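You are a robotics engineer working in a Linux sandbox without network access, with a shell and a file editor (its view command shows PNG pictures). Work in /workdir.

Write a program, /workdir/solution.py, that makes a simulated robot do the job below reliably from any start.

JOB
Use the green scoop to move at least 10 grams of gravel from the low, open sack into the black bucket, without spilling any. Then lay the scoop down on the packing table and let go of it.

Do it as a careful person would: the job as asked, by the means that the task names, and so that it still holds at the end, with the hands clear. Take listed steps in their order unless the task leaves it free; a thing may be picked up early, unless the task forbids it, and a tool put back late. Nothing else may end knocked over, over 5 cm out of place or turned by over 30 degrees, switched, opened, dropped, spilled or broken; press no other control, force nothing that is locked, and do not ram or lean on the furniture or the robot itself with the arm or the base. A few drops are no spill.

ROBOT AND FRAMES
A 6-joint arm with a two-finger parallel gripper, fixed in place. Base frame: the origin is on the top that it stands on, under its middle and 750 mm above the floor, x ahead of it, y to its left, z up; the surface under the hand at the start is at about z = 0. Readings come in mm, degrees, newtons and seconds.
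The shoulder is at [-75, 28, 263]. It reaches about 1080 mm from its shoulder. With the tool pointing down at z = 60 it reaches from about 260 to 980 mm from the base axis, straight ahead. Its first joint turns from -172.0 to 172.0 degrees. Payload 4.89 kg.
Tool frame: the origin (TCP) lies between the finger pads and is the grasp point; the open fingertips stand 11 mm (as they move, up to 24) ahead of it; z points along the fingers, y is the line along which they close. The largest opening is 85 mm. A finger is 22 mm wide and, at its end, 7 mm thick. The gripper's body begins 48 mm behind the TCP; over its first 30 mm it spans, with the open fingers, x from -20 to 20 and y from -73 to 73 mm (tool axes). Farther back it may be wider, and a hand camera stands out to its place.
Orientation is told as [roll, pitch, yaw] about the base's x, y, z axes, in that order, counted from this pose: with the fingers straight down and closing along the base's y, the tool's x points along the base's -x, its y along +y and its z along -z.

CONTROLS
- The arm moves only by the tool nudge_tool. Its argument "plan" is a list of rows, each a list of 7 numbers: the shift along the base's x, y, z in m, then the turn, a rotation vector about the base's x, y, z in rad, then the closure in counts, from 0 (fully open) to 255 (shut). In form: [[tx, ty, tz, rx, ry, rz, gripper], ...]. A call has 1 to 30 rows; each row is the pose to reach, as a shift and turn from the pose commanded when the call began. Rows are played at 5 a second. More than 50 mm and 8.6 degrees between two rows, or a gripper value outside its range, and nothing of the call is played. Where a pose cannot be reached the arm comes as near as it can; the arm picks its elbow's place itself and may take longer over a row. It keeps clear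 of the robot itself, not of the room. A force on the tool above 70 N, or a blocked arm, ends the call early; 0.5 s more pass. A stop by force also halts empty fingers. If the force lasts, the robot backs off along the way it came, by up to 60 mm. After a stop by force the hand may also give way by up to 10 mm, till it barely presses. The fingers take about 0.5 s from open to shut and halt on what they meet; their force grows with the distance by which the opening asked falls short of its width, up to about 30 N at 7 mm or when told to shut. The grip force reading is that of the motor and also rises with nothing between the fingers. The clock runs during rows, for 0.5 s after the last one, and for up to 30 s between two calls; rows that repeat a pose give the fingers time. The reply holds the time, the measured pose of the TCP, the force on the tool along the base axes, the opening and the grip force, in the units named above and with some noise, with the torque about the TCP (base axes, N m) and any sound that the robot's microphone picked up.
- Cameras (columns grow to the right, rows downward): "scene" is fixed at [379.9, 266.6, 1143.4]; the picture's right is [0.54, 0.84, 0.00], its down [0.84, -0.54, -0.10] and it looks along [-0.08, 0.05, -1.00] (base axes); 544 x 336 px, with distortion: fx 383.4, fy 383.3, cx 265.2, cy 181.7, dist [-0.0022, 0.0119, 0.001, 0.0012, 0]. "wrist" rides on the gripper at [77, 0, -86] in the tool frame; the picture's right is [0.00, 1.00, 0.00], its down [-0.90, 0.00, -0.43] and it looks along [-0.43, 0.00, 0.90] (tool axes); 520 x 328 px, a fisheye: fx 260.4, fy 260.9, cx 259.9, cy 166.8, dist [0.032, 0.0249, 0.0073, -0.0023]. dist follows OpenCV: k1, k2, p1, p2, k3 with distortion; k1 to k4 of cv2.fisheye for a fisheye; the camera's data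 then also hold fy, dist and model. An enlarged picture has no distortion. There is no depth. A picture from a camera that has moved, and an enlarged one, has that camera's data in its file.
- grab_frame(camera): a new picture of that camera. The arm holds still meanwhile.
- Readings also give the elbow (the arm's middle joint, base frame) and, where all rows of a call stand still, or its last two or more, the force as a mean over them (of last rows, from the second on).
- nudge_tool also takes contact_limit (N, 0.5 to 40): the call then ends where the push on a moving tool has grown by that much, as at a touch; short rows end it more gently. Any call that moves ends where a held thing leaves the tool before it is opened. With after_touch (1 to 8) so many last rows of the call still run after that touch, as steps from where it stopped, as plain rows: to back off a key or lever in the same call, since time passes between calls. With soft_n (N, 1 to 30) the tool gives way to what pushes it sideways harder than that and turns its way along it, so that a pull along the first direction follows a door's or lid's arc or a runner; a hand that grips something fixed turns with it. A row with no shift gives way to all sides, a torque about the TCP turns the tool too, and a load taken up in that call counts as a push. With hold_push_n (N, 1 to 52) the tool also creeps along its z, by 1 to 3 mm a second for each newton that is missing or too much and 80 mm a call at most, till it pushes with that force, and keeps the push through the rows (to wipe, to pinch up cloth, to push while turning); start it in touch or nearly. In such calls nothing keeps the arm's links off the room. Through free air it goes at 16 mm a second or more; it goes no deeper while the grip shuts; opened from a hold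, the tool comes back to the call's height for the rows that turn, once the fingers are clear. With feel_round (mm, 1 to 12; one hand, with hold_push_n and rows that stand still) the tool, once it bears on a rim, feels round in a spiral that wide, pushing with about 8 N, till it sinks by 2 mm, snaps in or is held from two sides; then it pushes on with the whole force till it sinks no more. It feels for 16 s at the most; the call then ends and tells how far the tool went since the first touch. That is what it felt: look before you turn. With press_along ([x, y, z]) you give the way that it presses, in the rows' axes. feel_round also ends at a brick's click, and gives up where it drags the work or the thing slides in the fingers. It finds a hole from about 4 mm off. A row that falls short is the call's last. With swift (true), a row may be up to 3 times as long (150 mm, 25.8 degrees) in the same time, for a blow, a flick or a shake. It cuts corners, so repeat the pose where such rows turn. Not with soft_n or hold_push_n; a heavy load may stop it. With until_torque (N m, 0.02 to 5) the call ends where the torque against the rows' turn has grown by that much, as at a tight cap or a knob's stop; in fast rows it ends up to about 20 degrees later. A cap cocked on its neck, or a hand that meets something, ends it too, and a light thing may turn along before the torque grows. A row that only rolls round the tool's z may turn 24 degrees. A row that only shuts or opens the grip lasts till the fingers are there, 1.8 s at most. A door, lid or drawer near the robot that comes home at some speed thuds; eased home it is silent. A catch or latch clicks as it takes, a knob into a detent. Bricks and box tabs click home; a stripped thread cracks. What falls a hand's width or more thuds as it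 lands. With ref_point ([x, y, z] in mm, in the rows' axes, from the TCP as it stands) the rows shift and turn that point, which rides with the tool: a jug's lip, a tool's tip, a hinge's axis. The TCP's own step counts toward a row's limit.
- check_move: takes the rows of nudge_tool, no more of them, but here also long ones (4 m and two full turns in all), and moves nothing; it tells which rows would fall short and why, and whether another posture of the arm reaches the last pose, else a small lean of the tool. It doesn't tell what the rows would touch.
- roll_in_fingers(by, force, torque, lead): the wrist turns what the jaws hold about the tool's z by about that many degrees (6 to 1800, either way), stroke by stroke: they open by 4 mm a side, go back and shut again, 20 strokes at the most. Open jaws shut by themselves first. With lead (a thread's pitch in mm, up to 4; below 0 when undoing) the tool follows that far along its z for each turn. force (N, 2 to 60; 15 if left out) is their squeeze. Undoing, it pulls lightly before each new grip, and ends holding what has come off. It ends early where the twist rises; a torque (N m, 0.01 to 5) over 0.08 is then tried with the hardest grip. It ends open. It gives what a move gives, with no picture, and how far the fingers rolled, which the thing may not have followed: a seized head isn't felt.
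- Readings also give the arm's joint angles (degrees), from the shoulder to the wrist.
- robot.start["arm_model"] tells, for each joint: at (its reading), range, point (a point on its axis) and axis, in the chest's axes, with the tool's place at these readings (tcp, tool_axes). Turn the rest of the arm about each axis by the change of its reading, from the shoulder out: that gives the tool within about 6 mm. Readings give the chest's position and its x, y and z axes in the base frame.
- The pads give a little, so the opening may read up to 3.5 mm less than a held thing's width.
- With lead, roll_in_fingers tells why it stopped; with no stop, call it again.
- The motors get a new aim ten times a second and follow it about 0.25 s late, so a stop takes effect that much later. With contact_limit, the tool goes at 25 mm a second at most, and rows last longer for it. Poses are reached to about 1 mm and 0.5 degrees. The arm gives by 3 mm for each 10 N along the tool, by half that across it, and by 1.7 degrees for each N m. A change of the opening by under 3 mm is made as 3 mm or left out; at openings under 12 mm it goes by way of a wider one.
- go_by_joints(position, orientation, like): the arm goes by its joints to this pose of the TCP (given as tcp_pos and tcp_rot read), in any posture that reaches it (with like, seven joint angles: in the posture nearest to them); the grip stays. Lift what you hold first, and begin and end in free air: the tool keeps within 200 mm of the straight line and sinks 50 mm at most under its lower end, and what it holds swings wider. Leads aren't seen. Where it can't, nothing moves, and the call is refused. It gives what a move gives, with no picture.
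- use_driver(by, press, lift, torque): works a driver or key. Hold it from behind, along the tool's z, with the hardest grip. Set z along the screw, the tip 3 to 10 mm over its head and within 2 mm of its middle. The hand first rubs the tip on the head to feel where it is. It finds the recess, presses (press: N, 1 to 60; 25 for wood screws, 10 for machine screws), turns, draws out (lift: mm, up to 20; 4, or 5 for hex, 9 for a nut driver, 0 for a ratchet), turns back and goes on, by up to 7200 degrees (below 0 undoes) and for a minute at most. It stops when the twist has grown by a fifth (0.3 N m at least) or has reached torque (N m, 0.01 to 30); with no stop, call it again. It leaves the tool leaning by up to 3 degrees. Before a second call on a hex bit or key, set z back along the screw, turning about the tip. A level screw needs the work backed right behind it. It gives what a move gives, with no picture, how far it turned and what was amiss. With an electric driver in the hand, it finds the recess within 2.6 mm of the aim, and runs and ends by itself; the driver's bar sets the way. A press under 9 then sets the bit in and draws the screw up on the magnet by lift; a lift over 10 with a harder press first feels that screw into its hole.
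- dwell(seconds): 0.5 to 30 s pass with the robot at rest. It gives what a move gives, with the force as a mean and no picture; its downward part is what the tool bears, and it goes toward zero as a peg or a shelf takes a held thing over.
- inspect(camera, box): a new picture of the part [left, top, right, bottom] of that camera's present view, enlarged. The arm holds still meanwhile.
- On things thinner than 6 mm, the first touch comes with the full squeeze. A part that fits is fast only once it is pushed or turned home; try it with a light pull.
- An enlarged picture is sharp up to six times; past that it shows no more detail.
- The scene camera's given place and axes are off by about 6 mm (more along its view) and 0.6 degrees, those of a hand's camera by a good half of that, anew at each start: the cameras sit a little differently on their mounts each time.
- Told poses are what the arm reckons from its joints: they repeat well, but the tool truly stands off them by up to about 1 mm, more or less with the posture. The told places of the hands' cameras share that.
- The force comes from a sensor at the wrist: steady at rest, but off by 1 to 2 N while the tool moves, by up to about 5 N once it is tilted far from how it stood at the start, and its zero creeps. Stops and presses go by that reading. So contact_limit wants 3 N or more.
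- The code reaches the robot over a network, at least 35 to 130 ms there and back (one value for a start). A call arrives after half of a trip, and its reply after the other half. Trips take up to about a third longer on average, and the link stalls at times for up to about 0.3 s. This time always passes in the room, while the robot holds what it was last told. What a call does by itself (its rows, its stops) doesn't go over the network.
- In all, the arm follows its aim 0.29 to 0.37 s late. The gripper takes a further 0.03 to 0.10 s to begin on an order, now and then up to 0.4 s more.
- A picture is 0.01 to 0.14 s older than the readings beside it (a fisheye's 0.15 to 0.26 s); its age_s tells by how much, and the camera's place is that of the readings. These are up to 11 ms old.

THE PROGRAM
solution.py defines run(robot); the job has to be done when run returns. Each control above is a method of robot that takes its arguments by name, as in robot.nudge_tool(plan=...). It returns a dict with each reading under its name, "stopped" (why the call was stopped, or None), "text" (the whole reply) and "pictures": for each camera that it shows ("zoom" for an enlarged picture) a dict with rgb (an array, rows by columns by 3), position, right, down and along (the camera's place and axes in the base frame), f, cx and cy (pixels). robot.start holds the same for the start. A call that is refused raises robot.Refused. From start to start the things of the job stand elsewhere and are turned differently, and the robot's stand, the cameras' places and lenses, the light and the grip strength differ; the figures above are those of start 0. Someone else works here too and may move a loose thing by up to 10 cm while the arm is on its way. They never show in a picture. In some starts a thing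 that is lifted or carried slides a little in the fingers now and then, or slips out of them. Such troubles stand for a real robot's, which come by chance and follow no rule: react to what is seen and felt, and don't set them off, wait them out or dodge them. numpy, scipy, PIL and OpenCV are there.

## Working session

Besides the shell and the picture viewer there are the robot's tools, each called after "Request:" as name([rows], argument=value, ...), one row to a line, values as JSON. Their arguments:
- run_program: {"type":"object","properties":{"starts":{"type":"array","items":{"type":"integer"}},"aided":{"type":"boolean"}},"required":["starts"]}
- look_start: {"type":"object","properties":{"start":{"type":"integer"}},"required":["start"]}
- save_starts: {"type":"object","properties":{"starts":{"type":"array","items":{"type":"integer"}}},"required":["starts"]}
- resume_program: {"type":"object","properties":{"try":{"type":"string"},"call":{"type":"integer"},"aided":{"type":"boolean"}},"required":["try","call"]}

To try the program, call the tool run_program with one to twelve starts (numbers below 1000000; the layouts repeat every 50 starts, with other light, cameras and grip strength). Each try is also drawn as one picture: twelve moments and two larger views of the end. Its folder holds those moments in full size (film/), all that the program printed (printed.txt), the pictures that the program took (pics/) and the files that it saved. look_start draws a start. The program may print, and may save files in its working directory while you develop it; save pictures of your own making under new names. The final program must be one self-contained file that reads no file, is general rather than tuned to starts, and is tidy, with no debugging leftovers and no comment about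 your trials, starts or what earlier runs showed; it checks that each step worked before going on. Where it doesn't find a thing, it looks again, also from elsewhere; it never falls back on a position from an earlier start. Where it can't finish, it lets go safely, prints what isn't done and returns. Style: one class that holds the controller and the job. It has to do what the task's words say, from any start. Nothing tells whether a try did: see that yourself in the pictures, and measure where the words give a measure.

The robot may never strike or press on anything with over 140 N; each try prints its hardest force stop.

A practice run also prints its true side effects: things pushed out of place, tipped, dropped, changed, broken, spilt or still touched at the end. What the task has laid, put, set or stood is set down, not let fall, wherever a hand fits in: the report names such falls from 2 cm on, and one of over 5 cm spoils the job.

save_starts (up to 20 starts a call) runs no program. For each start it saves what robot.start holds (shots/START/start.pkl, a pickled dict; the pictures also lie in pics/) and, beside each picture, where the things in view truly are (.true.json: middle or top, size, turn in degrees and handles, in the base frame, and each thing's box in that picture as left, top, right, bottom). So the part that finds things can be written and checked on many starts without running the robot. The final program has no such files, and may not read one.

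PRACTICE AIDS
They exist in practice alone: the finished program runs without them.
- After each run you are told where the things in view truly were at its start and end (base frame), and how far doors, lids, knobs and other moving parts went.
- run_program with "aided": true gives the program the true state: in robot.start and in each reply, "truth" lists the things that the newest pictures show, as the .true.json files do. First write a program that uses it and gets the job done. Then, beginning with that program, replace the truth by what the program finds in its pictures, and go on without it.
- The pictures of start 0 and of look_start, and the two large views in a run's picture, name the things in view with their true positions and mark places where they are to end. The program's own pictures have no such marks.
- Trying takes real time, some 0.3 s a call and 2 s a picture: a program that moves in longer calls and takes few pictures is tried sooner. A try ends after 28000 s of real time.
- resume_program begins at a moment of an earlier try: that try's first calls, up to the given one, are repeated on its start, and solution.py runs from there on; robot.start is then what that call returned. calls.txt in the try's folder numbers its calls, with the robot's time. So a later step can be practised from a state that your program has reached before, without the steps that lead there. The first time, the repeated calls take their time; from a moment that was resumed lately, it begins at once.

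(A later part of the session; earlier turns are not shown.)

Request:
run_program(starts=[1001,1002,1003,1005,1006,1007,1009,1010,1011,1012,1014,1017], aided=true)

```text
start 1001: the program ran to its end; ended at 231 s after 211 calls; force stops 0; side effects: none; picture: runs/024_start1001/film.png
truly, at the start (base frame, mm): plastic scoop middle [145.0, 567.0, 21.0], turned 75.0 degrees; open gravel sack middle [566.0, 463.0, 68.0], turned -90.0 degrees; bucket middle [300.0, 310.0, 105.0], turned -90.0 degrees; packing table top top [294.0, -18.0, 0.0], turned -90.0 degrees; sack collar middle [659.0, 464.0, 166.0], its own corners [[567.0, 616.0, 131.0], [566.0, 314.0, 131.0], [694.0, 382.0, 226.0], [692.0, 563.0, 211.0]], 18% lying open; bucket handle middle [194.0, 310.0, 184.0], turned to 93.0 degrees (shut 93.0, open -93.0); right upper flap middle [482.0, 788.0, 200.0], turned to 0.4 degrees (shut 90.0, open 0.0); right lower flap middle [366.0, 787.0, 197.0], turned to 0.0 degrees (shut 90.0, open 0.0); right near flap middle [320.0, 786.0, 200.0], turned to 0.1 degrees (shut 90.0, open 0.0); right far flap middle [528.0, 788.0, 197.0], turned to 0.0 degrees (shut 90.0, open 0.0)
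truly, at the end (base frame, mm): plastic scoop middle [-56.0, 935.0, -229.0], turned 12.0 degrees; open gravel sack middle [566.0, 463.0, 68.0], turned -90.0 degrees; bucket middle [300.0, 310.0, 105.0], turned -90.0 degrees; packing table top top [294.0, -18.0, 0.0], turned -90.0 degrees; bucket handle middle [194.0, 310.0, 184.0], turned to 93.0 degrees (shut 93.0, open -93.0)
truly, parts that move: bucket handle turns from 93 (shut) to -93 (open) degrees: 93 at the start, 93 to 93 on the way, 93 at the end; right upper flap turns from 90 (shut) to 0 (open) degrees: 0.4 at the start, 0.4 to 0.4 on the way, 0.4 at the end; right lower flap turns from 90 (shut) to 0 (open) degrees: 0 at the start, 0 to 0 on the way, 0 at the end; right near flap turns from 90 (shut) to 0 (open) degrees: 0.1 at the start, 0.1 to 0.1 on the way, 0.1 at the end; right far flap turns from 90 (shut) to 0 (open) degrees: 0 at the start, 0 to 0 on the way, 0 at the end; box near wall turns from 0 (shut) to 90 (open) degrees: -0 at the start, -0 to -0 on the way, -0 at the end; tape roll turns from 0 (shut) to 360 (open) degrees: -0 at the start, -0 to -0 on the way, -0 at the end; left near flap turns from 90 (shut) to 0 (open) degrees: 0.1 at the start, 0.1 to 0.1 on the way, 0.1 at the end
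LOST fill_scoop stopped in row 10: the held thing left the tool; the commanded pose is now the measured one 60.7 [103.1, 512.6, 410.8] [0.0, 1.8, -173.6] [0.2, 0.0, -0.2] [0.0, 0.01, 0.0] 0.0 18.4
HEARD fill_scoop 60.7 ['heard: thud, thud']
Trouble: the scoop has left the fingers.
HEARD  62.2 ['heard: thud']
Trouble: the scoop was not found lying on the table.
Trouble: the scoop was not found lying on the table.
Trouble: the scoop was not found lying on the table.
Trouble: the scoop was not found lying on the table.
Trouble: the scoop was not found lying on the table.
Trouble: the scoop was not found lying on the table.
Trouble: the scoop was not found lying on the table.
Not done: less than 10 g of gravel was seen in the bucket.
Not done: the scoop was not seen lying on the table.
loads [] digs 0 delivered 0.0

start 1002: the program ran to its end; ended at 139 s after 92 calls; force stops 0; side effects: none; picture: runs/024_start1002/film.png
truly, at the start (base frame, mm): plastic scoop middle [60.0, 545.0, 21.0], turned 127.0 degrees; open gravel sack middle [566.0, 513.0, 68.0], turned -90.0 degrees; bucket middle [300.0, 360.0, 105.0], turned -90.0 degrees; packing table top top [294.0, 32.0, 0.0], turned -90.0 degrees; bucket handle middle [194.0, 360.0, 184.0], turned to 93.0 degrees (shut 93.0, open -93.0)
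truly, at the end (base frame, mm): plastic scoop middle [78.0, 578.0, 21.0], turned 2.0 degrees; open gravel sack middle [566.0, 513.0, 68.0], turned -90.0 degrees; bucket middle [300.0, 360.0, 105.0], turned -90.0 degrees; packing table top top [294.0, 32.0, 0.0], turned -90.0 degrees; bucket handle middle [194.0, 360.0, 184.0], turned to 93.0 degrees (shut 93.0, open -93.0); right near flap middle [320.0, 836.0, 200.0], turned to 0.1 degrees (shut 90.0, open 0.0); right lower flap middle [366.0, 837.0, 197.0], turned to 0.0 degrees (shut 90.0, open 0.0); twisted tape scrap middle [165.0, 818.0, 3.0], turned -112.0 degrees; box near wall middle [319.0, 908.0, 200.0], turned to -0.0 degrees (shut 0.0, open 90.0); tape roll middle [337.0, 744.0, 46.0], turned to -0.0 degrees (shut 0.0, open 360.0); tape dispenser middle [319.0, 741.0, 27.0], turned -79.0 degrees; top flat box middle [365.0, 908.0, 197.0], turned -89.0 degrees; left near flap middle [319.0, 980.0, 200.0], turned to 0.1 degrees (shut 90.0, open 0.0)
truly, parts that move: bucket handle turns from 93 (shut) to -93 (open) degrees: 93 at the start, 93 to 93 on the way, 93 at the end; right upper flap turns from 90 (shut) to 0 (open) degrees: 0.4 at the start, 0.4 to 0.4 on the way, 0.4 at the end; right lower flap turns from 90 (shut) to 0 (open) degrees: 0 at the start, 0 to 0 on the way, 0 at the end; right near flap turns from 90 (shut) to 0 (open) degrees: 0.1 at the start, 0.1 to 0.1 on the way, 0.1 at the end; right far flap turns from 90 (shut) to 0 (open) degrees: 0 at the start, 0 to 0 on the way, 0 at the end; tape roll turns from 0 (shut) to 360 (open) degrees: -0 at the start, -0 to -0 on the way, -0 at the end; box near wall turns from 0 (shut) to 90 (open) degrees: -0 at the start, -0 to -0 on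 the way, -0 at the end; box upper wall turns from 0 (shut) to 90 (open) degrees: 0 at the start, 0 to 0 on the way, 0 at the end
loads ['21.5'] digs 1 delivered 70.5

start 1003: the program ran to its end; ended at 133 s after 93 calls; force stops 0; side effects: none; picture: runs/024_start1003/film.png
truly, at the start (base frame, mm): plastic scoop middle [59.0, 570.0, 21.0], turned -91.0 degrees; open gravel sack middle [566.0, 463.0, 68.0], turned -90.0 degrees; bucket middle [300.0, 310.0, 105.0], turned -90.0 degrees; packing table top top [294.0, -18.0, 0.0], turned -90.0 degrees; bucket handle middle [194.0, 310.0, 184.0], turned to 93.0 degrees (shut 93.0, open -93.0); right near flap middle [320.0, 786.0, 200.0], turned to 0.1 degrees (shut 90.0, open 0.0); right lower flap middle [366.0, 787.0, 197.0], turned to 0.0 degrees (shut 90.0, open 0.0)
truly, at the end (base frame, mm): plastic scoop middle [78.0, 497.0, 21.0], turned 1.0 degrees; open gravel sack middle [566.0, 463.0, 68.0], turned -90.0 degrees; bucket middle [300.0, 310.0, 105.0], turned -90.0 degrees; packing table top top [294.0, -18.0, 0.0], turned -90.0 degrees; bucket handle middle [194.0, 310.0, 184.0], turned to 93.0 degrees (shut 93.0, open -93.0); right near flap middle [320.0, 786.0, 200.0], turned to 0.1 degrees (shut 90.0, open 0.0); right lower flap middle [366.0, 787.0, 197.0], turned to 0.0 degrees (shut 90.0, open 0.0); twisted tape scrap middle [165.0, 768.0, 3.0], turned -112.0 degrees; box near wall middle [319.0, 858.0, 200.0], turned to -0.0 degrees (shut 0.0, open 90.0); tape roll middle [337.0, 694.0, 46.0], turned to -0.0 degrees (shut 0.0, open 360.0); tape dispenser middle [319.0, 691.0, 27.0], turned -79.0 degrees
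truly, parts that move: bucket handle turns from 93 (shut) to -93 (open) degrees: 93 at the start, 93 to 93 on the way, 93 at the end; right near flap turns from 90 (shut) to 0 (open) degrees: 0.1 at the start, 0.1 to 0.1 on the way, 0.1 at the end; right lower flap turns from 90 (shut) to 0 (open) degrees: 0 at the start, 0 to 0 on the way, 0 at the end; right upper flap turns from 90 (shut) to 0 (open) degrees: 0.4 at the start, 0.4 to 0.4 on the way, 0.4 at the end; right far flap turns from 90 (shut) to 0 (open) degrees: 0 at the start, 0 to 0 on the way, 0 at the end; box near wall turns from 0 (shut) to 90 (open) degrees: -0 at the start, -0 to -0 on the way, -0 at the end; tape roll turns from 0 (shut) to 360 (open) degrees: -0 at the start, -0 to -0 on the way, -0 at the end; left near flap turns from 90 (shut) to 0 (open) degrees: 0.1 at the start, 0.1 to 0.1 on the way, 0.1 at the end
loads ['45.5'] digs 1 delivered 99.0

start 1005: the program ran to its end; ended at 164 s after 101 calls; force stops 0; side effects: none; picture: runs/024_start1005/film.png
truly, at the start (base frame, mm): plastic scoop middle [59.0, 564.0, 21.0], turned 51.0 degrees; open gravel sack middle [566.0, 463.0, 68.0], turned -90.0 degrees; bucket middle [300.0, 310.0, 105.0], turned -90.0 degrees; packing table top top [294.0, -18.0, 0.0], turned -90.0 degrees; sack collar middle [659.0, 464.0, 166.0], its own corners [[567.0, 616.0, 131.0], [566.0, 314.0, 131.0], [694.0, 382.0, 226.0], [692.0, 563.0, 211.0]], 18% lying open; small glass tank middle [628.0, 228.0, 83.0], turned -90.0 degrees; bucket handle middle [194.0, 310.0, 184.0], turned to 93.0 degrees (shut 93.0, open -93.0); small glass tank middle [640.0, 113.0, 83.0], turned -91.0 degrees; polythene bag middle [410.0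, 86.0, 35.0]; polythene bag middle [404.0, 86.0, 32.0]; polythene bag middle [406.0, 90.0, 28.0]; polythene bag pack middle [407.0, 90.0, 20.0], turned -91.0 degrees
truly, at the end (base frame, mm): plastic scoop middle [79.0, 553.0, 21.0], turned 0.0 degrees; open gravel sack middle [566.0, 463.0, 68.0], turned -90.0 degrees; bucket middle [300.0, 310.0, 105.0], turned -90.0 degrees; packing table top top [294.0, -18.0, 0.0], turned -90.0 degrees; right near flap middle [320.0, 786.0, 200.0], turned to 0.1 degrees (shut 90.0, open 0.0); right lower flap middle [366.0, 787.0, 197.0], turned to 0.0 degrees (shut 90.0, open 0.0); bucket handle middle [194.0, 310.0, 184.0], turned to 93.0 degrees (shut 93.0, open -93.0); box near wall middle [319.0, 858.0, 200.0], turned to -0.0 degrees (shut 0.0, open 90.0); twisted tape scrap middle [165.0, 768.0, 3.0], turned -112.0 degrees; tape roll middle [337.0, 694.0, 46.0], turned to -0.0 degrees (shut 0.0, open 360.0); tape dispenser middle [319.0, 691.0, 27.0], turned -79.0 degrees; top flat box middle [365.0, 858.0, 197.0], turned -89.0 degrees; left near flap middle [319.0, 930.0, 200.0], turned to 0.1 degrees (shut 90.0, open 0.0); flat cardboard box middle [423.0, 855.0, 192.0], turned -91.0 degrees; flat cardboard box middle [420.0, 858.0, 186.0], turned -89.0 degrees; flat cardboard box middle [418.0, 858.0, 179.0], turned -90.0 degrees
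truly, parts that move: bucket handle turns from 93 (shut) to -93 (open) degrees: 93 at the start, 93 to 93 on the way, 93 at the end; right upper flap turns from 90 (shut) to 0 (open) degrees: 0.4 at the start, 0.4 to 0.4 on the way, 0.4 at the end; right lower flap turns from 90 (shut) to 0 (open) degrees: 0 at the start, 0 to 0 on the way, 0 at the end; right near flap turns from 90 (shut) to 0 (open) degrees: 0.1 at the start, 0.1 to 0.1 on the way, 0.1 at the end; right far flap turns from 90 (shut) to 0 (open) degrees: 0 at the start, 0 to 0 on the way, 0 at the end; box near wall turns from 0 (shut) to 90 (open) degrees: -0 at the start, -0 to -0 on the way, -0 at the end; tape roll turns from 0 (shut) to 360 (open) degrees: -0 at the start, -0 to -0 on the way, -0 at the end; left near flap turns from 90 (shut) to 0 (open) degrees: 0.1 at the start, 0.1 to 0.1 on the way, 0.1 at the end
loads ['38.4'] digs 1 delivered 94.5

start 1006: the program ran to its end; ended at 455 s after 361 calls; force stops 0; side effects: spilled 20 ml or g; spilled 20 ml, and the words allow no drop; something was spilt; picture: runs/024_start1006/film.png
truly, at the start (base frame, mm): plastic scoop middle [119.0, 561.0, 21.0], turned -73.0 degrees; open gravel sack middle [566.0, 413.0, 68.0], turned -90.0 degrees; bucket middle [300.0, 260.0, 105.0], turned -90.0 degrees; packing table top top [294.0, -68.0, 0.0], turned -90.0 degrees; small glass tank middle [640.0, 63.0, 83.0], turned -91.0 degrees; polythene bag middle [410.0, 36.0, 35.0]; polythene bag middle [404.0, 36.0, 32.0]; polythene bag middle [406.0, 40.0, 28.0]; small glass tank middle [628.0, 178.0, 83.0], turned -90.0 degrees; polythene bag pack middle [407.0, 40.0, 20.0], turned -91.0 degrees; polythene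 bag pack middle [387.0, 53.0, 7.0], turned -91.0 degrees; bucket handle middle [194.0, 260.0, 184.0], turned to 93.0 degrees (shut 93.0, open -93.0); sewn gravel sack middle [586.0, -219.0, 195.0], turned -97.0 degrees
truly, at the end (base frame, mm): plastic scoop middle [124.0, 493.0, 22.0], turned 0.0 degrees; open gravel sack middle [566.0, 413.0, 68.0], turned -90.0 degrees; bucket middle [300.0, 260.0, 105.0], turned -90.0 degrees; packing table top top [294.0, -68.0, 0.0], turned -90.0 degrees; right near flap middle [320.0, 736.0, 200.0], turned to 0.1 degrees (shut 90.0, open 0.0); right lower flap middle [366.0, 737.0, 197.0], turned to 0.0 degrees (shut 90.0, open 0.0); bucket handle middle [194.0, 260.0, 184.0], turned to 93.0 degrees (shut 93.0, open -93.0); box near wall middle [319.0, 808.0, 200.0], turned to -0.0 degrees (shut 0.0, open 90.0); tape roll middle [337.0, 644.0, 46.0], turned to -0.0 degrees (shut 0.0, open 360.0); tape dispenser middle [319.0, 641.0, 27.0], turned -79.0 degrees; twisted tape scrap middle [165.0, 718.0, 3.0], turned -112.0 degrees; left near flap middle [319.0, 880.0, 200.0], turned to 0.1 degrees (shut 90.0, open 0.0); flat cardboard box middle [423.0, 805.0, 192.0], turned -91.0 degrees; flat cardboard box middle [420.0, 808.0, 186.0], turned -89.0 degrees; flat cardboard box middle [418.0, 808.0, 179.0], turned -90.0 degrees; flat cardboard box middle [415.0, 804.0, 167.0], turned -90.0 degrees
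truly, parts that move: bucket handle turns from 93 (shut) to -93 (open) degrees: 93 at the start, 93 to 93 on the way, 93 at the end; right upper flap turns from 90 (shut) to 0 (open) degrees: 0.4 at the start, 0.4 to 0.4 on the way, 0.4 at the end; right lower flap turns from 90 (shut) to 0 (open) degrees: 0 at the start, 0 to 0 on the way, 0 at the end; right near flap turns from 90 (shut) to 0 (open) degrees: 0.1 at the start, 0.1 to 0.1 on the way, 0.1 at the end; tape roll turns from 0 (shut) to 360 (open) degrees: -0 at the start, -0 to -0 on the way, -0 at the end; right far flap turns from 90 (shut) to 0 (open) degrees: 0 at the start, 0 to 0 on the way, 0 at the end; box near wall turns from 0 (shut) to 90 (open) degrees: -0 at the start, -0 to -0 on the way, -0 at the end; left near flap turns from 90 (shut) to 0 (open) degrees: 0.1 at the start, 0.1 to 0.1 on the way, 0.1 at the end
Trouble: the scoop could not be gripped.
Trouble: the scoop could not be gripped.
Trouble: the scoop could not be gripped.
Trouble: the arm cannot tip the scoop over the bucket.
Trouble: the arm cannot tip the scoop over the bucket.
Trouble: the arm cannot tip the scoop over the bucket.
Trouble: the arm cannot tip the scoop over the bucket.
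Trouble: the arm cannot tip the scoop over the bucket.
Not done: less than 10 g of gravel was seen in the bucket.
loads ['50.6'] digs 1 delivered 0.0

start 1007: the program ran to its end; ended at 667 s after 555 calls; force stops 0; side effects: spilled 11 ml or g; spilled 11 ml, and the words allow no drop; something was spilt; picture: runs/024_start1007/film.png
truly, at the start (base frame, mm): plastic scoop middle [194.0, 576.0, 21.0], turned -3.0 degrees; open gravel sack middle [566.0, 463.0, 68.0], turned -90.0 degrees; bucket middle [266.0, 363.0, 105.0], turned 161.0 degrees; packing table top top [294.0, -18.0, 0.0], turned -90.0 degrees
truly, at the end (base frame, mm): plastic scoop middle [75.0, 520.0, 22.0], turned 4.0 degrees; open gravel sack middle [566.0, 463.0, 68.0], turned -90.0 degrees; bucket middle [266.0, 363.0, 105.0], turned 161.0 degrees; packing table top top [294.0, -18.0, 0.0], turned -90.0 degrees; bucket handle middle [301.0, 463.0, 184.0], turned to 93.0 degrees (shut 93.0, open -93.0); right near flap middle [320.0, 786.0, 200.0], turned to 0.1 degrees (shut 90.0, open 0.0); right lower flap middle [366.0, 787.0, 197.0], turned to 0.0 degrees (shut 90.0, open 0.0); twisted tape scrap middle [165.0, 768.0, 3.0], turned -112.0 degrees; box near wall middle [319.0, 858.0, 200.0], turned to -0.0 degrees (shut 0.0, open 90.0); tape roll middle [337.0, 694.0, 46.0], turned to -0.0 degrees (shut 0.0, open 360.0); tape dispenser middle [319.0, 691.0, 27.0], turned -79.0 degrees; top flat box middle [365.0, 858.0, 197.0], turned -89.0 degrees; left near flap middle [319.0, 930.0, 200.0], turned to 0.1 degrees (shut 90.0, open 0.0)
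truly, parts that move: bucket handle turns from 93 (shut) to -93 (open) degrees: 93 at the start, 93 to 93 on the way, 93 at the end; right near flap turns from 90 (shut) to 0 (open) degrees: 0.1 at the start, 0.1 to 0.1 on the way, 0.1 at the end; right lower flap turns from 90 (shut) to 0 (open) degrees: 0 at the start, 0 to 0 on the way, 0 at the end; right upper flap turns from 90 (shut) to 0 (open) degrees: 0.4 at the start, 0.4 to 0.4 on the way, 0.4 at the end; right far flap turns from 90 (shut) to 0 (open) degrees: 0 at the start, 0 to 0 on the way, 0 at the end; box near wall turns from 0 (shut) to 90 (open) degrees: -0 at the start, -0 to -0 on the way, -0 at the end; tape roll turns from 0 (shut) to 360 (open) degrees: -0 at the start, -0 to -0 on the way, -0 at the end; left near flap turns from 90 (shut) to 0 (open) degrees: 0.1 at the start, 0.1 to 0.1 on the way, 0.1 at the end
Trouble: the bucket was not found below the scoop.
Trouble: the bucket was not found below the scoop.
Trouble: the bucket was not found below the scoop.
Trouble: the bucket was not found below the scoop.
Trouble: the bucket was not found below the scoop.
Trouble: the bucket was not found below the scoop.
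Trouble: the bucket was not found below the scoop.
Trouble: the bucket was not found below the scoop.
Not done: less than 10 g of gravel was seen in the bucket.
loads ['27.1'] digs 1 delivered 0.0

start 1009: the program ran to its end; ended at 179 s after 127 calls; force stops 0; side effects: none; picture: runs/024_start1009/film.png
truly, at the start (base frame, mm): plastic scoop middle [141.0, 522.0, 21.0], turned -14.0 degrees; open gravel sack middle [566.0, 463.0, 68.0], turned -90.0 degrees; bucket middle [300.0, 310.0, 105.0], turned -90.0 degrees; packing table top top [294.0, -18.0, 0.0], turned -90.0 degrees; sack collar middle [659.0, 464.0, 166.0], its own corners [[567.0, 616.0, 131.0], [566.0, 314.0, 131.0], [694.0, 382.0, 226.0], [692.0, 563.0, 211.0]], 18% lying open; small glass tank middle [628.0, 228.0, 83.0], turned -90.0 degrees; small glass tank middle [640.0, 113.0, 83.0], turned -91.0 degrees; bucket handle middle [194.0, 310.0, 184.0], turned to 93.0 degrees (shut 93.0, open -93.0); polythene bag middle [410.0, 86.0, 35.0]
truly, at the end (base frame, mm): plastic scoop middle [180.0, 543.0, 21.0], turned 1.0 degrees; open gravel sack middle [566.0, 463.0, 68.0], turned -90.0 degrees; bucket middle [300.0, 310.0, 105.0], turned -90.0 degrees; packing table top top [294.0, -18.0, 0.0], turned -90.0 degrees; right near flap middle [320.0, 786.0, 200.0], turned to 0.1 degrees (shut 90.0, open 0.0); right lower flap middle [366.0, 787.0, 197.0], turned to 0.0 degrees (shut 90.0, open 0.0); box near wall middle [319.0, 858.0, 200.0], turned to -0.0 degrees (shut 0.0, open 90.0); bucket handle middle [194.0, 310.0, 184.0], turned to 93.0 degrees (shut 93.0, open -93.0); tape roll middle [337.0, 694.0, 46.0], turned to -0.0 degrees (shut 0.0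, open 360.0); tape dispenser middle [319.0, 691.0, 27.0], turned -79.0 degrees; right upper flap middle [482.0, 788.0, 200.0], turned to 0.4 degrees (shut 90.0, open 0.0); flat cardboard box middle [423.0, 855.0, 192.0], turned -91.0 degrees; twisted tape scrap middle [165.0, 768.0, 3.0], turned -112.0 degrees; flat cardboard box middle [420.0, 858.0, 186.0], turned -89.0 degrees; flat cardboard box middle [418.0, 858.0, 179.0], turned -90.0 degrees; flat cardboard box middle [415.0, 854.0, 167.0], turned -90.0 degrees
truly, parts that move: bucket handle turns from 93 (shut) to -93 (open) degrees: 93 at the start, 93 to 93 on the way, 93 at the end; right upper flap turns from 90 (shut) to 0 (open) degrees: 0.4 at the start, 0.4 to 0.4 on the way, 0.4 at the end; right far flap turns from 90 (shut) to 0 (open) degrees: 0 at the start, 0 to 0 on the way, 0 at the end; right lower flap turns from 90 (shut) to 0 (open) degrees: 0 at the start, 0 to 0 on the way, 0 at the end; right near flap turns from 90 (shut) to 0 (open) degrees: 0.1 at the start, 0.1 to 0.1 on the way, 0.1 at the end; box near wall turns from 0 (shut) to 90 (open) degrees: -0 at the start, -0 to -0 on the way, -0 at the end; tape roll turns from 0 (shut) to 360 (open) degrees: -0 at the start, -0 to -0 on the way, -0 at the end; left near flap turns from 90 (shut) to 0 (open) degrees: 0.1 at the start, 0.1 to 0.1 on the way, 0.1 at the end
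LOST take_scoop stopped in row 9: the held thing left the tool; the commanded pose is now the measured one 31.8 [96.5, 534.0, 316.2] [0.2, 24.7, 166.5] [-0.2, 0.2, 0.5] [0.01, 0.0, -0.07] 0.0 14.9
HEARD take_scoop 31.8 ['heard: thud']
Trouble: the scoop has left the fingers.
LOST fill_scoop stopped in row 20: the held thing left the tool; the commanded pose is now the measured one 60.3 [270.1, 537.4, 363.4] [0.1, 25.0, 12.0] [-0.5, -1.2, -0.3] [0.11, -0.08, -0.04] 0.0 15.5
HEARD fill_scoop 60.3 ['heard: thud']
Trouble: the scoop has left the fingers.
loads ['46.9'] digs 1 delivered 91.5

start 1010: the program ran to its end; ended at 143 s after 102 calls; force stops 0; side effects: none; picture: runs/024_start1010/film.png
truly, at the start (base frame, mm): plastic scoop middle [80.0, 512.0, 21.0], turned 172.0 degrees; open gravel sack middle [566.0, 463.0, 68.0], turned -90.0 degrees; bucket middle [300.0, 310.0, 105.0], turned -90.0 degrees; packing table top top [294.0, -18.0, 0.0], turned -90.0 degrees; sack collar middle [659.0, 464.0, 166.0], its own corners [[567.0, 616.0, 131.0], [566.0, 314.0, 131.0], [694.0, 382.0, 226.0], [692.0, 563.0, 211.0]], 18% lying open; bucket handle middle [194.0, 310.0, 184.0], turned to 93.0 degrees (shut 93.0, open -93.0); small glass tank middle [628.0, 228.0, 83.0], turned -90.0 degrees; small glass tank middle [640.0, 113.0, 83.0], turned -91.0 degrees; polythene bag middle [410.0, 86.0, 35.0]; polythene bag middle [406.0, 90.0, 28.0]; polythene bag middle [404.0, 86.0, 32.0]; polythene bag pack middle [407.0, 90.0, 20.0], turned -91.0 degrees; polythene bag pack middle [387.0, 103.0, 7.0], turned -91.0 degrees
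truly, at the end (base frame, mm): plastic scoop middle [77.0, 531.0, 21.0], turned 2.0 degrees; open gravel sack middle [566.0, 463.0, 68.0], turned -90.0 degrees; bucket middle [300.0, 310.0, 105.0], turned -90.0 degrees; packing table top top [294.0, -18.0, 0.0], turned -90.0 degrees; right near flap middle [320.0, 786.0, 200.0], turned to 0.1 degrees (shut 90.0, open 0.0); bucket handle middle [194.0, 310.0, 184.0], turned to 93.0 degrees (shut 93.0, open -93.0); right lower flap middle [366.0, 787.0, 197.0], turned to 0.0 degrees (shut 90.0, open 0.0); box near wall middle [319.0, 858.0, 200.0], turned to -0.0 degrees (shut 0.0, open 90.0); twisted tape scrap middle [165.0, 768.0, 3.0], turned -112.0 degrees; tape roll middle [337.0, 694.0, 46.0], turned to -0.0 degrees (shut 0.0, open 360.0); tape dispenser middle [319.0, 691.0, 27.0], turned -79.0 degrees; top flat box middle [365.0, 858.0, 197.0], turned -89.0 degrees; left near flap middle [319.0, 930.0, 200.0], turned to 0.1 degrees (shut 90.0, open 0.0)
truly, parts that move: bucket handle turns from 93 (shut) to -93 (open) degrees: 93 at the start, 93 to 93 on the way, 93 at the end; right upper flap turns from 90 (shut) to 0 (open) degrees: 0.4 at the start, 0.4 to 0.4 on the way, 0.4 at the end; right lower flap turns from 90 (shut) to 0 (open) degrees: 0 at the start, 0 to 0 on the way, 0 at the end; right near flap turns from 90 (shut) to 0 (open) degrees: 0.1 at the start, 0.1 to 0.1 on the way, 0.1 at the end; tape roll turns from 0 (shut) to 360 (open) degrees: -0 at the start, -0 to -0 on the way, -0 at the end; right far flap turns from 90 (shut) to 0 (open) degrees: 0 at the start, 0 to 0 on the way, 0 at the end; box near wall turns from 0 (shut) to 90 (open) degrees: -0 at the start, -0 to -0 on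 the way, -0 at the end; on/off key slides from 0 (shut) to 2 (open) mm: -0 at the start, -0 to -0 on the way, -0 at the end
LOST take_scoop stopped in row 7: the held thing left the tool; the commanded pose is now the measured one 29.1 [124.1, 507.0, 93.1] [0.0, 18.0, -8.0] [-0.5, 0.1, 0.1] [-0.03, -0.06, 0.0] 0.0 26.5
Trouble: the scoop has left the fingers.
loads ['55.8'] digs 1 delivered 100.5

start 1011: the program ran to its end; ended at 124 s after 84 calls; force stops 0; side effects: none; picture: runs/024_start1011/film.png
truly, at the start (base frame, mm): plastic scoop middle [53.0, 442.0, 21.0], turned -128.0 degrees; open gravel sack middle [566.0, 413.0, 68.0], turned -90.0 degrees; bucket middle [300.0, 260.0, 105.0], turned -90.0 degrees; packing table top top [294.0, -68.0, 0.0], turned -90.0 degrees; bucket handle middle [194.0, 260.0, 184.0], turned to 93.0 degrees (shut 93.0, open -93.0); right near flap middle [320.0, 736.0, 200.0], turned to 0.1 degrees (shut 90.0, open 0.0); right lower flap middle [366.0, 737.0, 197.0], turned to 0.0 degrees (shut 90.0, open 0.0); box near wall middle [319.0, 808.0, 200.0], turned to -0.0 degrees (shut 0.0, open 90.0)
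truly, at the end (base frame, mm): plastic scoop middle [81.0, 450.0, 21.0], turned 0.0 degrees; open gravel sack middle [566.0, 413.0, 68.0], turned -90.0 degrees; bucket middle [300.0, 260.0, 105.0], turned -90.0 degrees; packing table top top [294.0, -68.0, 0.0], turned -90.0 degrees; bucket handle middle [194.0, 260.0, 184.0], turned to 93.0 degrees (shut 93.0, open -93.0); right near flap middle [320.0, 736.0, 200.0], turned to 0.1 degrees (shut 90.0, open 0.0); right lower flap middle [366.0, 737.0, 197.0], turned to 0.0 degrees (shut 90.0, open 0.0); twisted tape scrap middle [165.0, 718.0, 3.0], turned -112.0 degrees; box near wall middle [319.0, 808.0, 200.0], turned to -0.0 degrees (shut 0.0, open 90.0); tape roll middle [337.0, 644.0, 46.0], turned to -0.0 degrees (shut 0.0, open 360.0); tape dispenser middle [319.0, 641.0, 27.0], turned -79.0 degrees
truly, parts that move: bucket handle turns from 93 (shut) to -93 (open) degrees: 93 at the start, 93 to 93 on the way, 93 at the end; right near flap turns from 90 (shut) to 0 (open) degrees: 0.1 at the start, 0.1 to 0.1 on the way, 0.1 at the end; right lower flap turns from 90 (shut) to 0 (open) degrees: 0 at the start, 0 to 0 on the way, 0 at the end; box near wall turns from 0 (shut) to 90 (open) degrees: -0 at the start, -0 to -0 on the way, -0 at the end; right upper flap turns from 90 (shut) to 0 (open) degrees: 0.4 at the start, 0.4 to 0.4 on the way, 0.4 at the end; right far flap turns from 90 (shut) to 0 (open) degrees: 0 at the start, 0 to 0 on the way, 0 at the end; tape roll turns from 0 (shut) to 360 (open) degrees: -0 at the start, -0 to -0 on the way, -0 at the end; on/off key slides from 0 (shut) to 2 (open) mm: -0 at the start, -0 to -0 on the way, -0 at the end
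loads ['54.0'] digs 1 delivered 100.5

start 1012: the program ran to its end; ended at 176 s after 113 calls; force stops 0; side effects: none; picture: runs/024_start1012/film.png
truly, at the start (base frame, mm): plastic scoop middle [213.0, 541.0, 21.0], turned -12.0 degrees; open gravel sack middle [566.0, 463.0, 68.0], turned -90.0 degrees; bucket middle [300.0, 310.0, 105.0], turned -90.0 degrees; packing table top top [294.0, -18.0, 0.0], turned -90.0 degrees; sack collar middle [659.0, 464.0, 166.0], its own corners [[567.0, 616.0, 131.0], [566.0, 314.0, 131.0], [694.0, 382.0, 226.0], [692.0, 563.0, 211.0]], 18% lying open; small glass tank middle [628.0, 228.0, 83.0], turned -90.0 degrees; bucket handle middle [194.0, 310.0, 184.0], turned to 93.0 degrees (shut 93.0, open -93.0); small glass tank middle [640.0, 113.0, 83.0], turned -91.0 degrees; polythene bag middle [410.0, 86.0, 35.0]
truly, at the end (base frame, mm): plastic scoop middle [127.0, 546.0, 21.0], turned 0.0 degrees; open gravel sack middle [566.0, 463.0, 68.0], turned -90.0 degrees; bucket middle [300.0, 310.0, 105.0], turned -90.0 degrees; packing table top top [294.0, -18.0, 0.0], turned -90.0 degrees; right near flap middle [320.0, 786.0, 200.0], turned to 0.1 degrees (shut 90.0, open 0.0); right lower flap middle [366.0, 787.0, 197.0], turned to 0.0 degrees (shut 90.0, open 0.0); bucket handle middle [194.0, 310.0, 184.0], turned to 93.0 degrees (shut 93.0, open -93.0); box near wall middle [319.0, 858.0, 200.0], turned to -0.0 degrees (shut 0.0, open 90.0); tape roll middle [337.0, 694.0, 46.0], turned to -0.0 degrees (shut 0.0, open 360.0); twisted tape scrap middle [165.0, 768.0, 3.0], turned -112.0 degrees; tape dispenser middle [319.0, 691.0, 27.0], turned -79.0 degrees; flat cardboard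 box middle [423.0, 855.0, 192.0], turned -91.0 degrees; flat cardboard box middle [420.0, 858.0, 186.0], turned -89.0 degrees; flat cardboard box middle [418.0, 858.0, 179.0], turned -90.0 degrees; flat cardboard box middle [415.0, 854.0, 167.0], turned -90.0 degrees; flat cardboard box middle [417.0, 857.0, 173.0], turned -89.0 degrees
truly, parts that move: bucket handle turns from 93 (shut) to -93 (open) degrees: 93 at the start, 93 to 93 on the way, 93 at the end; right upper flap turns from 90 (shut) to 0 (open) degrees: 0.4 at the start, 0.4 to 0.4 on the way, 0.4 at the end; right lower flap turns from 90 (shut) to 0 (open) degrees: 0 at the start, 0 to 0 on the way, 0 at the end; right near flap turns from 90 (shut) to 0 (open) degrees: 0.1 at the start, 0.1 to 0.1 on the way, 0.1 at the end; right far flap turns from 90 (shut) to 0 (open) degrees: 0 at the start, 0 to 0 on the way, 0 at the end; box near wall turns from 0 (shut) to 90 (open) degrees: -0 at the start, -0 to -0 on the way, -0 at the end; tape roll turns from 0 (shut) to 360 (open) degrees: -0 at the start, -0 to -0 on the way, -0 at the end; box upper wall turns from 0 (shut) to 90 (open) degrees: 0 at the start, 0 to 0 on the way, 0 at the end
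LOST lay_down stopped in row 17: the held thing left the tool; the commanded pose is now the measured one 126.3 [120.5, 545.8, 30.5] [0.0, 43.6, -179.5] [1.8, -1.2, -0.6] [0.14, 0.13, 0.1] 0.0 20.4
Trouble: the scoop has left the fingers.
loads ['15.7'] digs 1 delivered 54.0

start 1014: the program ran to its end; ended at 145 s after 95 calls; force stops 0; side effects: none; picture: runs/024_start1014/film.png
truly, at the start (base frame, mm): plastic scoop middle [41.0, 544.0, 21.0], turned 31.0 degrees; open gravel sack middle [566.0, 463.0, 68.0], turned -90.0 degrees; bucket middle [300.0, 310.0, 105.0], turned -90.0 degrees; packing table top top [294.0, -18.0, 0.0], turned -90.0 degrees; sack collar middle [659.0, 464.0, 166.0], its own corners [[567.0, 616.0, 131.0], [566.0, 314.0, 131.0], [694.0, 382.0, 226.0], [692.0, 563.0, 211.0]], 18% lying open; bucket handle middle [194.0, 310.0, 184.0], turned to 93.0 degrees (shut 93.0, open -93.0); right upper flap middle [482.0, 788.0, 200.0], turned to 0.4 degrees (shut 90.0, open 0.0); right lower flap middle [366.0, 787.0, 197.0], turned to 0.0 degrees (shut 90.0, open 0.0); right near flap middle [320.0, 786.0, 200.0], turned to 0.1 degrees (shut 90.0, open 0.0); right far flap middle [528.0, 788.0, 197.0], turned to 0.0 degrees (shut 90.0, open 0.0)
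truly, at the end (base frame, mm): plastic scoop middle [77.0, 478.0, 21.0], turned 2.0 degrees; open gravel sack middle [566.0, 463.0, 68.0], turned -90.0 degrees; bucket middle [300.0, 310.0, 105.0], turned -90.0 degrees; packing table top top [294.0, -18.0, 0.0], turned -90.0 degrees; bucket handle middle [194.0, 310.0, 184.0], turned to 93.0 degrees (shut 93.0, open -93.0); right near flap middle [320.0, 786.0, 200.0], turned to 0.1 degrees (shut 90.0, open 0.0); right lower flap middle [366.0, 787.0, 197.0], turned to 0.0 degrees (shut 90.0, open 0.0); twisted tape scrap middle [165.0, 768.0, 3.0], turned -112.0 degrees; tape roll middle [337.0, 694.0, 46.0], turned to -0.0 degrees (shut 0.0, open 360.0); tape dispenser middle [319.0, 691.0, 27.0], turned -79.0 degrees; box near wall middle [319.0, 858.0, 200.0], turned to -0.0 degrees (shut 0.0, open 90.0)
truly, parts that move: bucket handle turns from 93 (shut) to -93 (open) degrees: 93 at the start, 93 to 93 on the way, 93 at the end; right upper flap turns from 90 (shut) to 0 (open) degrees: 0.4 at the start, 0.4 to 0.4 on the way, 0.4 at the end; right lower flap turns from 90 (shut) to 0 (open) degrees: 0 at the start, 0 to 0 on the way, 0 at the end; right near flap turns from 90 (shut) to 0 (open) degrees: 0.1 at the start, 0.1 to 0.1 on the way, 0.1 at the end; right far flap turns from 90 (shut) to 0 (open) degrees: 0 at the start, 0 to 0 on the way, 0 at the end; box near wall turns from 0 (shut) to 90 (open) degrees: -0 at the start, -0 to -0 on the way, -0 at the end; tape roll turns from 0 (shut) to 360 (open) degrees: -0 at the start, -0 to -0 on the way, -0 at the end; left near flap turns from 90 (shut) to 0 (open) degrees: 0.1 at the start, 0.1 to 0.1 on the way, 0.1 at the end
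loads ['28.2'] digs 1 delivered 88.5

start 1017: the program ran to its end; ended at 131 s after 84 calls; force stops 0; side effects: none; picture: runs/024_start1017/film.png
truly, at the start (base frame, mm): plastic scoop middle [132.0, 567.0, 21.0], turned 104.0 degrees; open gravel sack middle [566.0, 464.0, 68.0], turned -90.0 degrees; bucket middle [300.0, 310.0, 105.0], turned -90.0 degrees; packing table top top [294.0, -17.0, 0.0], turned -90.0 degrees; bucket handle middle [194.0, 310.0, 184.0], turned to 93.0 degrees (shut 93.0, open -93.0); right near flap middle [320.0, 786.0, 200.0], turned to 0.1 degrees (shut 90.0, open 0.0); right lower flap middle [366.0, 787.0, 197.0], turned to 0.0 degrees (shut 90.0, open 0.0)
truly, at the end (base frame, mm): plastic scoop middle [125.0, 532.0, 21.0], turned 2.0 degrees; open gravel sack middle [566.0, 464.0, 68.0], turned -90.0 degrees; bucket middle [299.0, 309.0, 105.0], turned -91.0 degrees; packing table top top [294.0, -17.0, 0.0], turned -90.0 degrees; right near flap middle [320.0, 786.0, 200.0], turned to 0.1 degrees (shut 90.0, open 0.0); bucket handle middle [193.0, 311.0, 184.0], turned to 93.0 degrees (shut 93.0, open -93.0); right lower flap middle [366.0, 787.0, 197.0], turned to 0.0 degrees (shut 90.0, open 0.0); box near wall middle [319.0, 858.0, 200.0], turned to -0.0 degrees (shut 0.0, open 90.0); tape roll middle [337.0, 694.0, 46.0], turned to -0.0 degrees (shut 0.0, open 360.0); twisted tape scrap middle [165.0, 768.0, 3.0], turned -112.0 degrees; tape dispenser middle [319.0, 691.0, 27.0], turned -79.0 degrees; left near flap middle [318.0, 930.0, 200.0], turned to 0.1 degrees (shut 90.0, open 0.0); flat cardboard box middle [423.0, 855.0, 192.0], turned -91.0 degrees; flat cardboard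 box middle [420.0, 858.0, 186.0], turned -89.0 degrees; flat cardboard box middle [418.0, 858.0, 179.0], turned -90.0 degrees; flat cardboard box middle [415.0, 854.0, 167.0], turned -90.0 degrees
truly, parts that move: bucket handle turns from 93 (shut) to -93 (open) degrees: 93 at the start, 93 to 93 on the way, 93 at the end; right near flap turns from 90 (shut) to 0 (open) degrees: 0.1 at the start, 0.1 to 0.1 on the way, 0.1 at the end; right lower flap turns from 90 (shut) to 0 (open) degrees: 0 at the start, 0 to 0 on the way, 0 at the end; right upper flap turns from 90 (shut) to 0 (open) degrees: 0.4 at the start, 0.4 to 0.4 on the way, 0.4 at the end; right far flap turns from 90 (shut) to 0 (open) degrees: 0 at the start, 0 to 0 on the way, 0 at the end; box near wall turns from 0 (shut) to 90 (open) degrees: -0 at the start, -0 to -0 on the way, -0 at the end; tape roll turns from 0 (shut) to 360 (open) degrees: -0 at the start, -0 to -0 on the way, -0 at the end; left near flap turns from 90 (shut) to 0 (open) degrees: 0.1 at the start, 0.1 to 0.1 on the way, 0.1 at the end
loads ['26.7'] digs 1 delivered 54.0
```

```bash
cd /workdir; grep -v "^  play" runs/024_start1006/trace.txt | grep -v '^  File\|^    \|^Traceback\|^$' | cut -c1-200 | awk 'NR<14 || NR>88' | head -50; echo; grep -v "^  play" runs/024_start1007/trace.txt | cut -c1-200 | head -36
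```

```text
bucket 1 True 0.65 [292. 267. 208.]
bucket 2 True 0.58 [304. 258. 208.]
DONE survey 9.4 () None load 0.0 delivered 0.0 lean 0.0 scoop None {'centre': array([583.2, 409. , 114.5]), 'back': np.float64(0.74720425550507), 'half': array([ 98.8, 149.3])}
scoop 5 [108.7 568.9 -74. ] ([119.0, 561.0, 21.0], -73.0, 0)
bucket 6 False 0.05 [304. 258. 208.]
bucket 7 True 0.55 [304. 258. 208.]
scoop 7 [120.8 559.7 -73.5] ([119.0, 561.0, 21.0], -73.0, 0)
scoop 8 [122.  557.9 -73.4] ([119.0, 561.0, 21.0], -73.0, 0)
scoop 9 [ 90.3 516.4 -69.7] ([85.0, 519.0, 21.0], -71.0, 0)
scoop 10 [ 88.6 516.4 -71. ] ([85.0, 519.0, 21.0], -71.0, 0)
scoop 11 [ 88.9 516.5 -70.2] ([85.0, 519.0, 21.0], -71.0, 0)
scoop 12 [ 89.  515.7 -69.4] ([85.0, 519.0, 21.0], -71.0, 0)
scoop 14 [ 90.  516.3 -72.2] ([87.0, 518.0, 21.0], -72.0, 0)
DONE take_scoop 367.7 () None load 0.0 delivered 0.0 lean 25.0 scoop [112.7 503.9 -89.4] 
track 103 fill_scoop [-46.   0.  34.] 25.0 q 0.68 lip [431.5 577.2 298. ] pitch -0.0 c [400.5 455.1 317.5] ([399.0, 453.0, 318.0], 76.0, 1)
gravel 103 True
bucket 103 False 0.05 [304. 258. 208.]
track 104 dig [-44.6   0.   43.2] 19.9 q 0.57 lip [566.  341.3 180.2] pitch 34.9 c [543.3 252.  268.3] ([543.0, 253.0, 274.0], 76.0, 39)
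track 105 dig [-48.2   0.   31.9] 47.8 q 0.76 lip [595.  455.6  99.5] pitch 25.6 c [569.1 353.7 171.6] ([567.0, 347.0, 174.0], 76.0, 28)
track 106 dig [-48.2   0.   31.9] 47.8 q 0.78 lip [595.5 457.5  75.5] pitch 34.0 c [572.4 366.8 162.1] ([571.0, 361.0, 171.0], 76.0, 35)
track 107 dig [-48.2   0.   31.9] 47.8 q 0.78 lip [596.7 462.3 119.5] pitch 26.0 c [570.9 360.9 192.3] ([570.0, 356.0, 196.0], 76.0, 28)
track 108 dig [-48.2   0.   31.9] 47.8 q 0.77 lip [594.2 452.7 169.5] pitch 18.0 c [566.2 342.4 227. ] ([564.0, 337.0, 231.0], 76.0, 20)
DONE dig 403.1 (np.float64(75.74720425550507), 44) None load 0.0 delivered 0.0 lean 47.8 scoop [112.7 503.9 -89.4] 
track 109 fill_scoop [-49.2   0.   31.6] 49.8 q 0.84 lip [588.  428.2 273.6] pitch 2.1 c [557.2 306.9 297.6] ([555.0, 300.0, 301.0], 76.0, 2)
DONE fill_scoop 406.8 () True load 50.6 delivered 0.0 lean 49.8 scoop [112.7 503.9 -89.4] 
track 110 hover_over_bucket [-49.2   0.   31.6] 49.8 q 0.76 lip [287.3 299.8 290. ] pitch -0.0 c [334.  182.8 309.5] ([338.0, 176.0, 313.0], 112.0, 1)
track 111 hover_over_bucket [-46.8   0.   32.1] 47.4 q 0.78 lip [287.3 299.9 242.9] pitch 9.6 c [332.1 187.6 283.1] ([335.0, 183.0, 286.0], 112.0, 11)
bucket 111 True 0.26 [199.   0. 208.]
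RuntimeError: the arm cannot tip the scoop over the bucket
RuntimeError: the arm cannot tip the scoop over the bucket
RuntimeError: the arm cannot tip the scoop over the bucket
RuntimeError: the arm cannot tip the scoop over the bucket
RuntimeError: the arm cannot tip the scoop over the bucket
RuntimeError: the arm cannot tip the scoop over the bucket
RuntimeError: the arm cannot tip the scoop over the bucket
RuntimeError: the arm cannot tip the scoop over the bucket
RuntimeError: the arm cannot tip the scoop over the bucket
RuntimeError: the arm cannot tip the scoop over the bucket
track 112 lay_down [-47.6   0.   30.8] 49.5 q 0.75 lip [288.3 297.3 284.4] pitch 2.1 c [334.7 181.  308.5] ([338.0, 176.0, 311.0], 112.0, 2)
track 113 lay_down [-47.6   0.   30.8] 49.5 q 0.76 lip [258.2 494.4 269.2] pitch 4.0 c [133.8 492.7 297.4] ([128.0, 493.0, 299.0], 1.0, 4)
bucket 113 True 0.59 [307. 267. 208.]
track 114 lay_down [-47.6   0.   30.8] 49.5 q 0.77 lip [258.2 494.4 269.2] pitch 4.0 c [133.8 492.7 297.4] ([128.0, 493.0, 299.0], 1.0, 4)
bucket 114 True 0.49 [307. 267. 208.]
track 115 lay_down [-49.8   0.   25.7] 52.9 q 0.65 lip [258.3 494.4  61.8] pitch 7.4 c [135.9 492.8  97.3] ([128.0, 493.0, 97.0], 1.0, 4)
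track 116 lay_down [-48.4   0.   29. ] 45.5 q 0.82 lip [256.5 494.3  -1.3] pitch -0.0 c [130.6 492.7  18.2] ([123.0, 493.0, 21.0], 1.0, 3)
bucket 117 False 0.08 [307. 267. 208.]
bucket 118 False 0.37 [307. 267. 208.]
scoop 118 [128.6 490.2   0.5] ([124.0, 493.0, 22.0], 0.0, 0)
DONE lay_down 455.3 () None load 0.0 delivered 0.0 lean 0.0 scoop [128.6 490.2   0.5] 

bucket 1 True 0.6 [274. 351. 208.]
bucket 2 True 0.47 [268. 360. 208.]
DONE survey 9.9 () None load 0.0 delivered 0.0 lean 0.0 scoop None {'centre': array([586. , 461.2, 119. ]), 'back': np.float64(3.645890618498958), 'half': array([100.8, 153.2])}
scoop 5 [197.9 557.2  -2.9] ([194.0, 576.0, 21.0], -3.0, 0)
bucket 6 False 0.2 [268. 360. 208.]
bucket 7 False 0.35 [268. 360. 208.]
scoop 7 [192.7 575.6  -3.1] ([194.0, 576.0, 21.0], -3.0, 0)
scoop 8 [193.9 575.2  -2.9] ([194.0, 576.0, 21.0], -3.0, 0)
scoop 9 [195.  576.   -2.8] ([194.0, 576.0, 21.0], -3.0, 0)
scoop 10 [196.1 576.8  -2. ] ([194.0, 576.0, 21.0], -3.0, 0)
track 12 take_scoop [-46.   0.  34.] -0.0 q 0.89 lip [321.8 569.1 375. ] pitch 0.0 c [196.  575.9 394.5] ([195.0, 576.0, 393.0], -3.0, 1)
DONE take_scoop 34.7 () None load 0.0 delivered 0.0 lean -0.0 scoop [196.1 576.8  -2. ] 
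track 13 fill_scoop [-46.   0.  34.] -0.0 q 0.93 lip [493.5 732.1 298. ] pitch 0.0 c [447.6 614.7 317.5] ([447.0, 614.0, 316.0], 69.0, 1)
gravel 13 True
bucket 13 False 0.02 [268. 360. 208.]
track 14 dig [-46.   0.  34.] -0.0 q 0.7 lip [558.7 391.3 181. ] pitch 25.0 c [520.1 292.7 251.9] ([519.0, 292.0, 252.0], 69.0, 24)
track 15 dig [-47.7   0.   29.7] 45.4 q 0.78 lip [607.9 517.2 109.4] pitch 13.4 c [564.9 407.3 157.7] ([562.0, 402.0, 161.0], 69.0, 14)
track 16 dig [-47.9   0.   32.7] 39.1 q 0.82 lip [608.3 518.1  92. ] pitch 27.7 c [570.9 422.7 167.9] ([570.0, 419.0, 176.0], 69.0, 29)
track 17 dig [-47.9   0.   29.1] 45.8 q 0.8 lip [602.  502.1 111.2] pitch 32.7 c [567.2 413.1 195.6] ([565.0, 410.0, 200.0], 69.0, 32)
track 18 dig [-47.9   0.   29.1] 45.8 q 0.81 lip [602.4 503.1 174. ] pitch 18.0 c [560.9 397.1 231.5] ([558.0, 392.0, 236.0], 69.0, 17)
DONE dig 76.8 (np.float64(68.64589061849895), 44) None load 0.0 delivered 0.0 lean 45.8 scoop [196.1 576.8  -2. ] 
track 19 fill_scoop [-47.9   0.   29.1] 45.8 q 0.86 lip [593.3 479.8 284. ] pitch 0.0 c [547.4 362.5 303.5] ([545.0, 357.0, 306.0], 69.0, 1)
DONE fill_scoop 80.5 () True load 27.1 delivered 0.0 lean 45.8 scoop [196.1 576.8  -2. ] 
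track 20 hover_over_bucket [-47.9   0.   29.1] 45.8 q 0.84 lip [256.6 403.5 290. ] pitch -0.0 c [288.5 281.6 309.5] ([290.0, 276.0, 312.0], 105.0, 1)
track 21 hover_over_bucket [-47.9   0.   29.1] 45.8 q 0.79 lip [256.6 403.5 236. ] pitch 12.0 c [286.8 288.2 281.3] ([288.0, 283.0, 285.0], 105.0, 11)
bucket 21 False 0.19 [268. 360. 208.]
bucket 22 True 0.57 [268. 360. 208.]
track 23 hover_over_bucket [-47.9   0.   29.1] 45.8 q 0.85 lip [256.6 403.5 290. ] pitch -0.0 c [288.5 281.6 309.5] ([290.0, 276.0, 312.0], 105.0, 1)
track 24 hover_over_bucket [-47.9   0.   29.1] 45.8 q 0.81 lip [256.6 403.5 236. ] pitch 12.0 c [286.8 288.2 281.3] ([288.0, 283.0, 286.0], 105.0, 11)
bucket 24 False 0.18 [268. 360. 208.]
bucket 25 True 0.58 [268. 360. 208.]
track 26 hover_over_bucket [-47.9   0.   29.1] 45.8 q 0.86 lip [256.6 403.5 290. ] pitch -0.0 c [288.5 281.6 309.5] ([290.0, 276.0, 312.0], 105.0, 1)
track 27 hover_over_bucket [-47.9   0.   29.1] 45.8 q 0.8 lip [256.6 403.5 236. ] pitch 12.0 c [286.8 288.2 281.3] ([288.0, 282.0, 285.0], 105.0, 11)
bucket 27 False 0.19 [268. 360. 208.]
bucket 28 True 0.57 [268. 360. 208.]
track 29 hover_over_bucket [-47.9   0.   29.1] 45.8 q 0.82 lip [256.6 403.5 290. ] pitch -0.0 c [288.5 281.6 309.5] ([290.0, 276.0, 312.0], 104.0, 1)
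```

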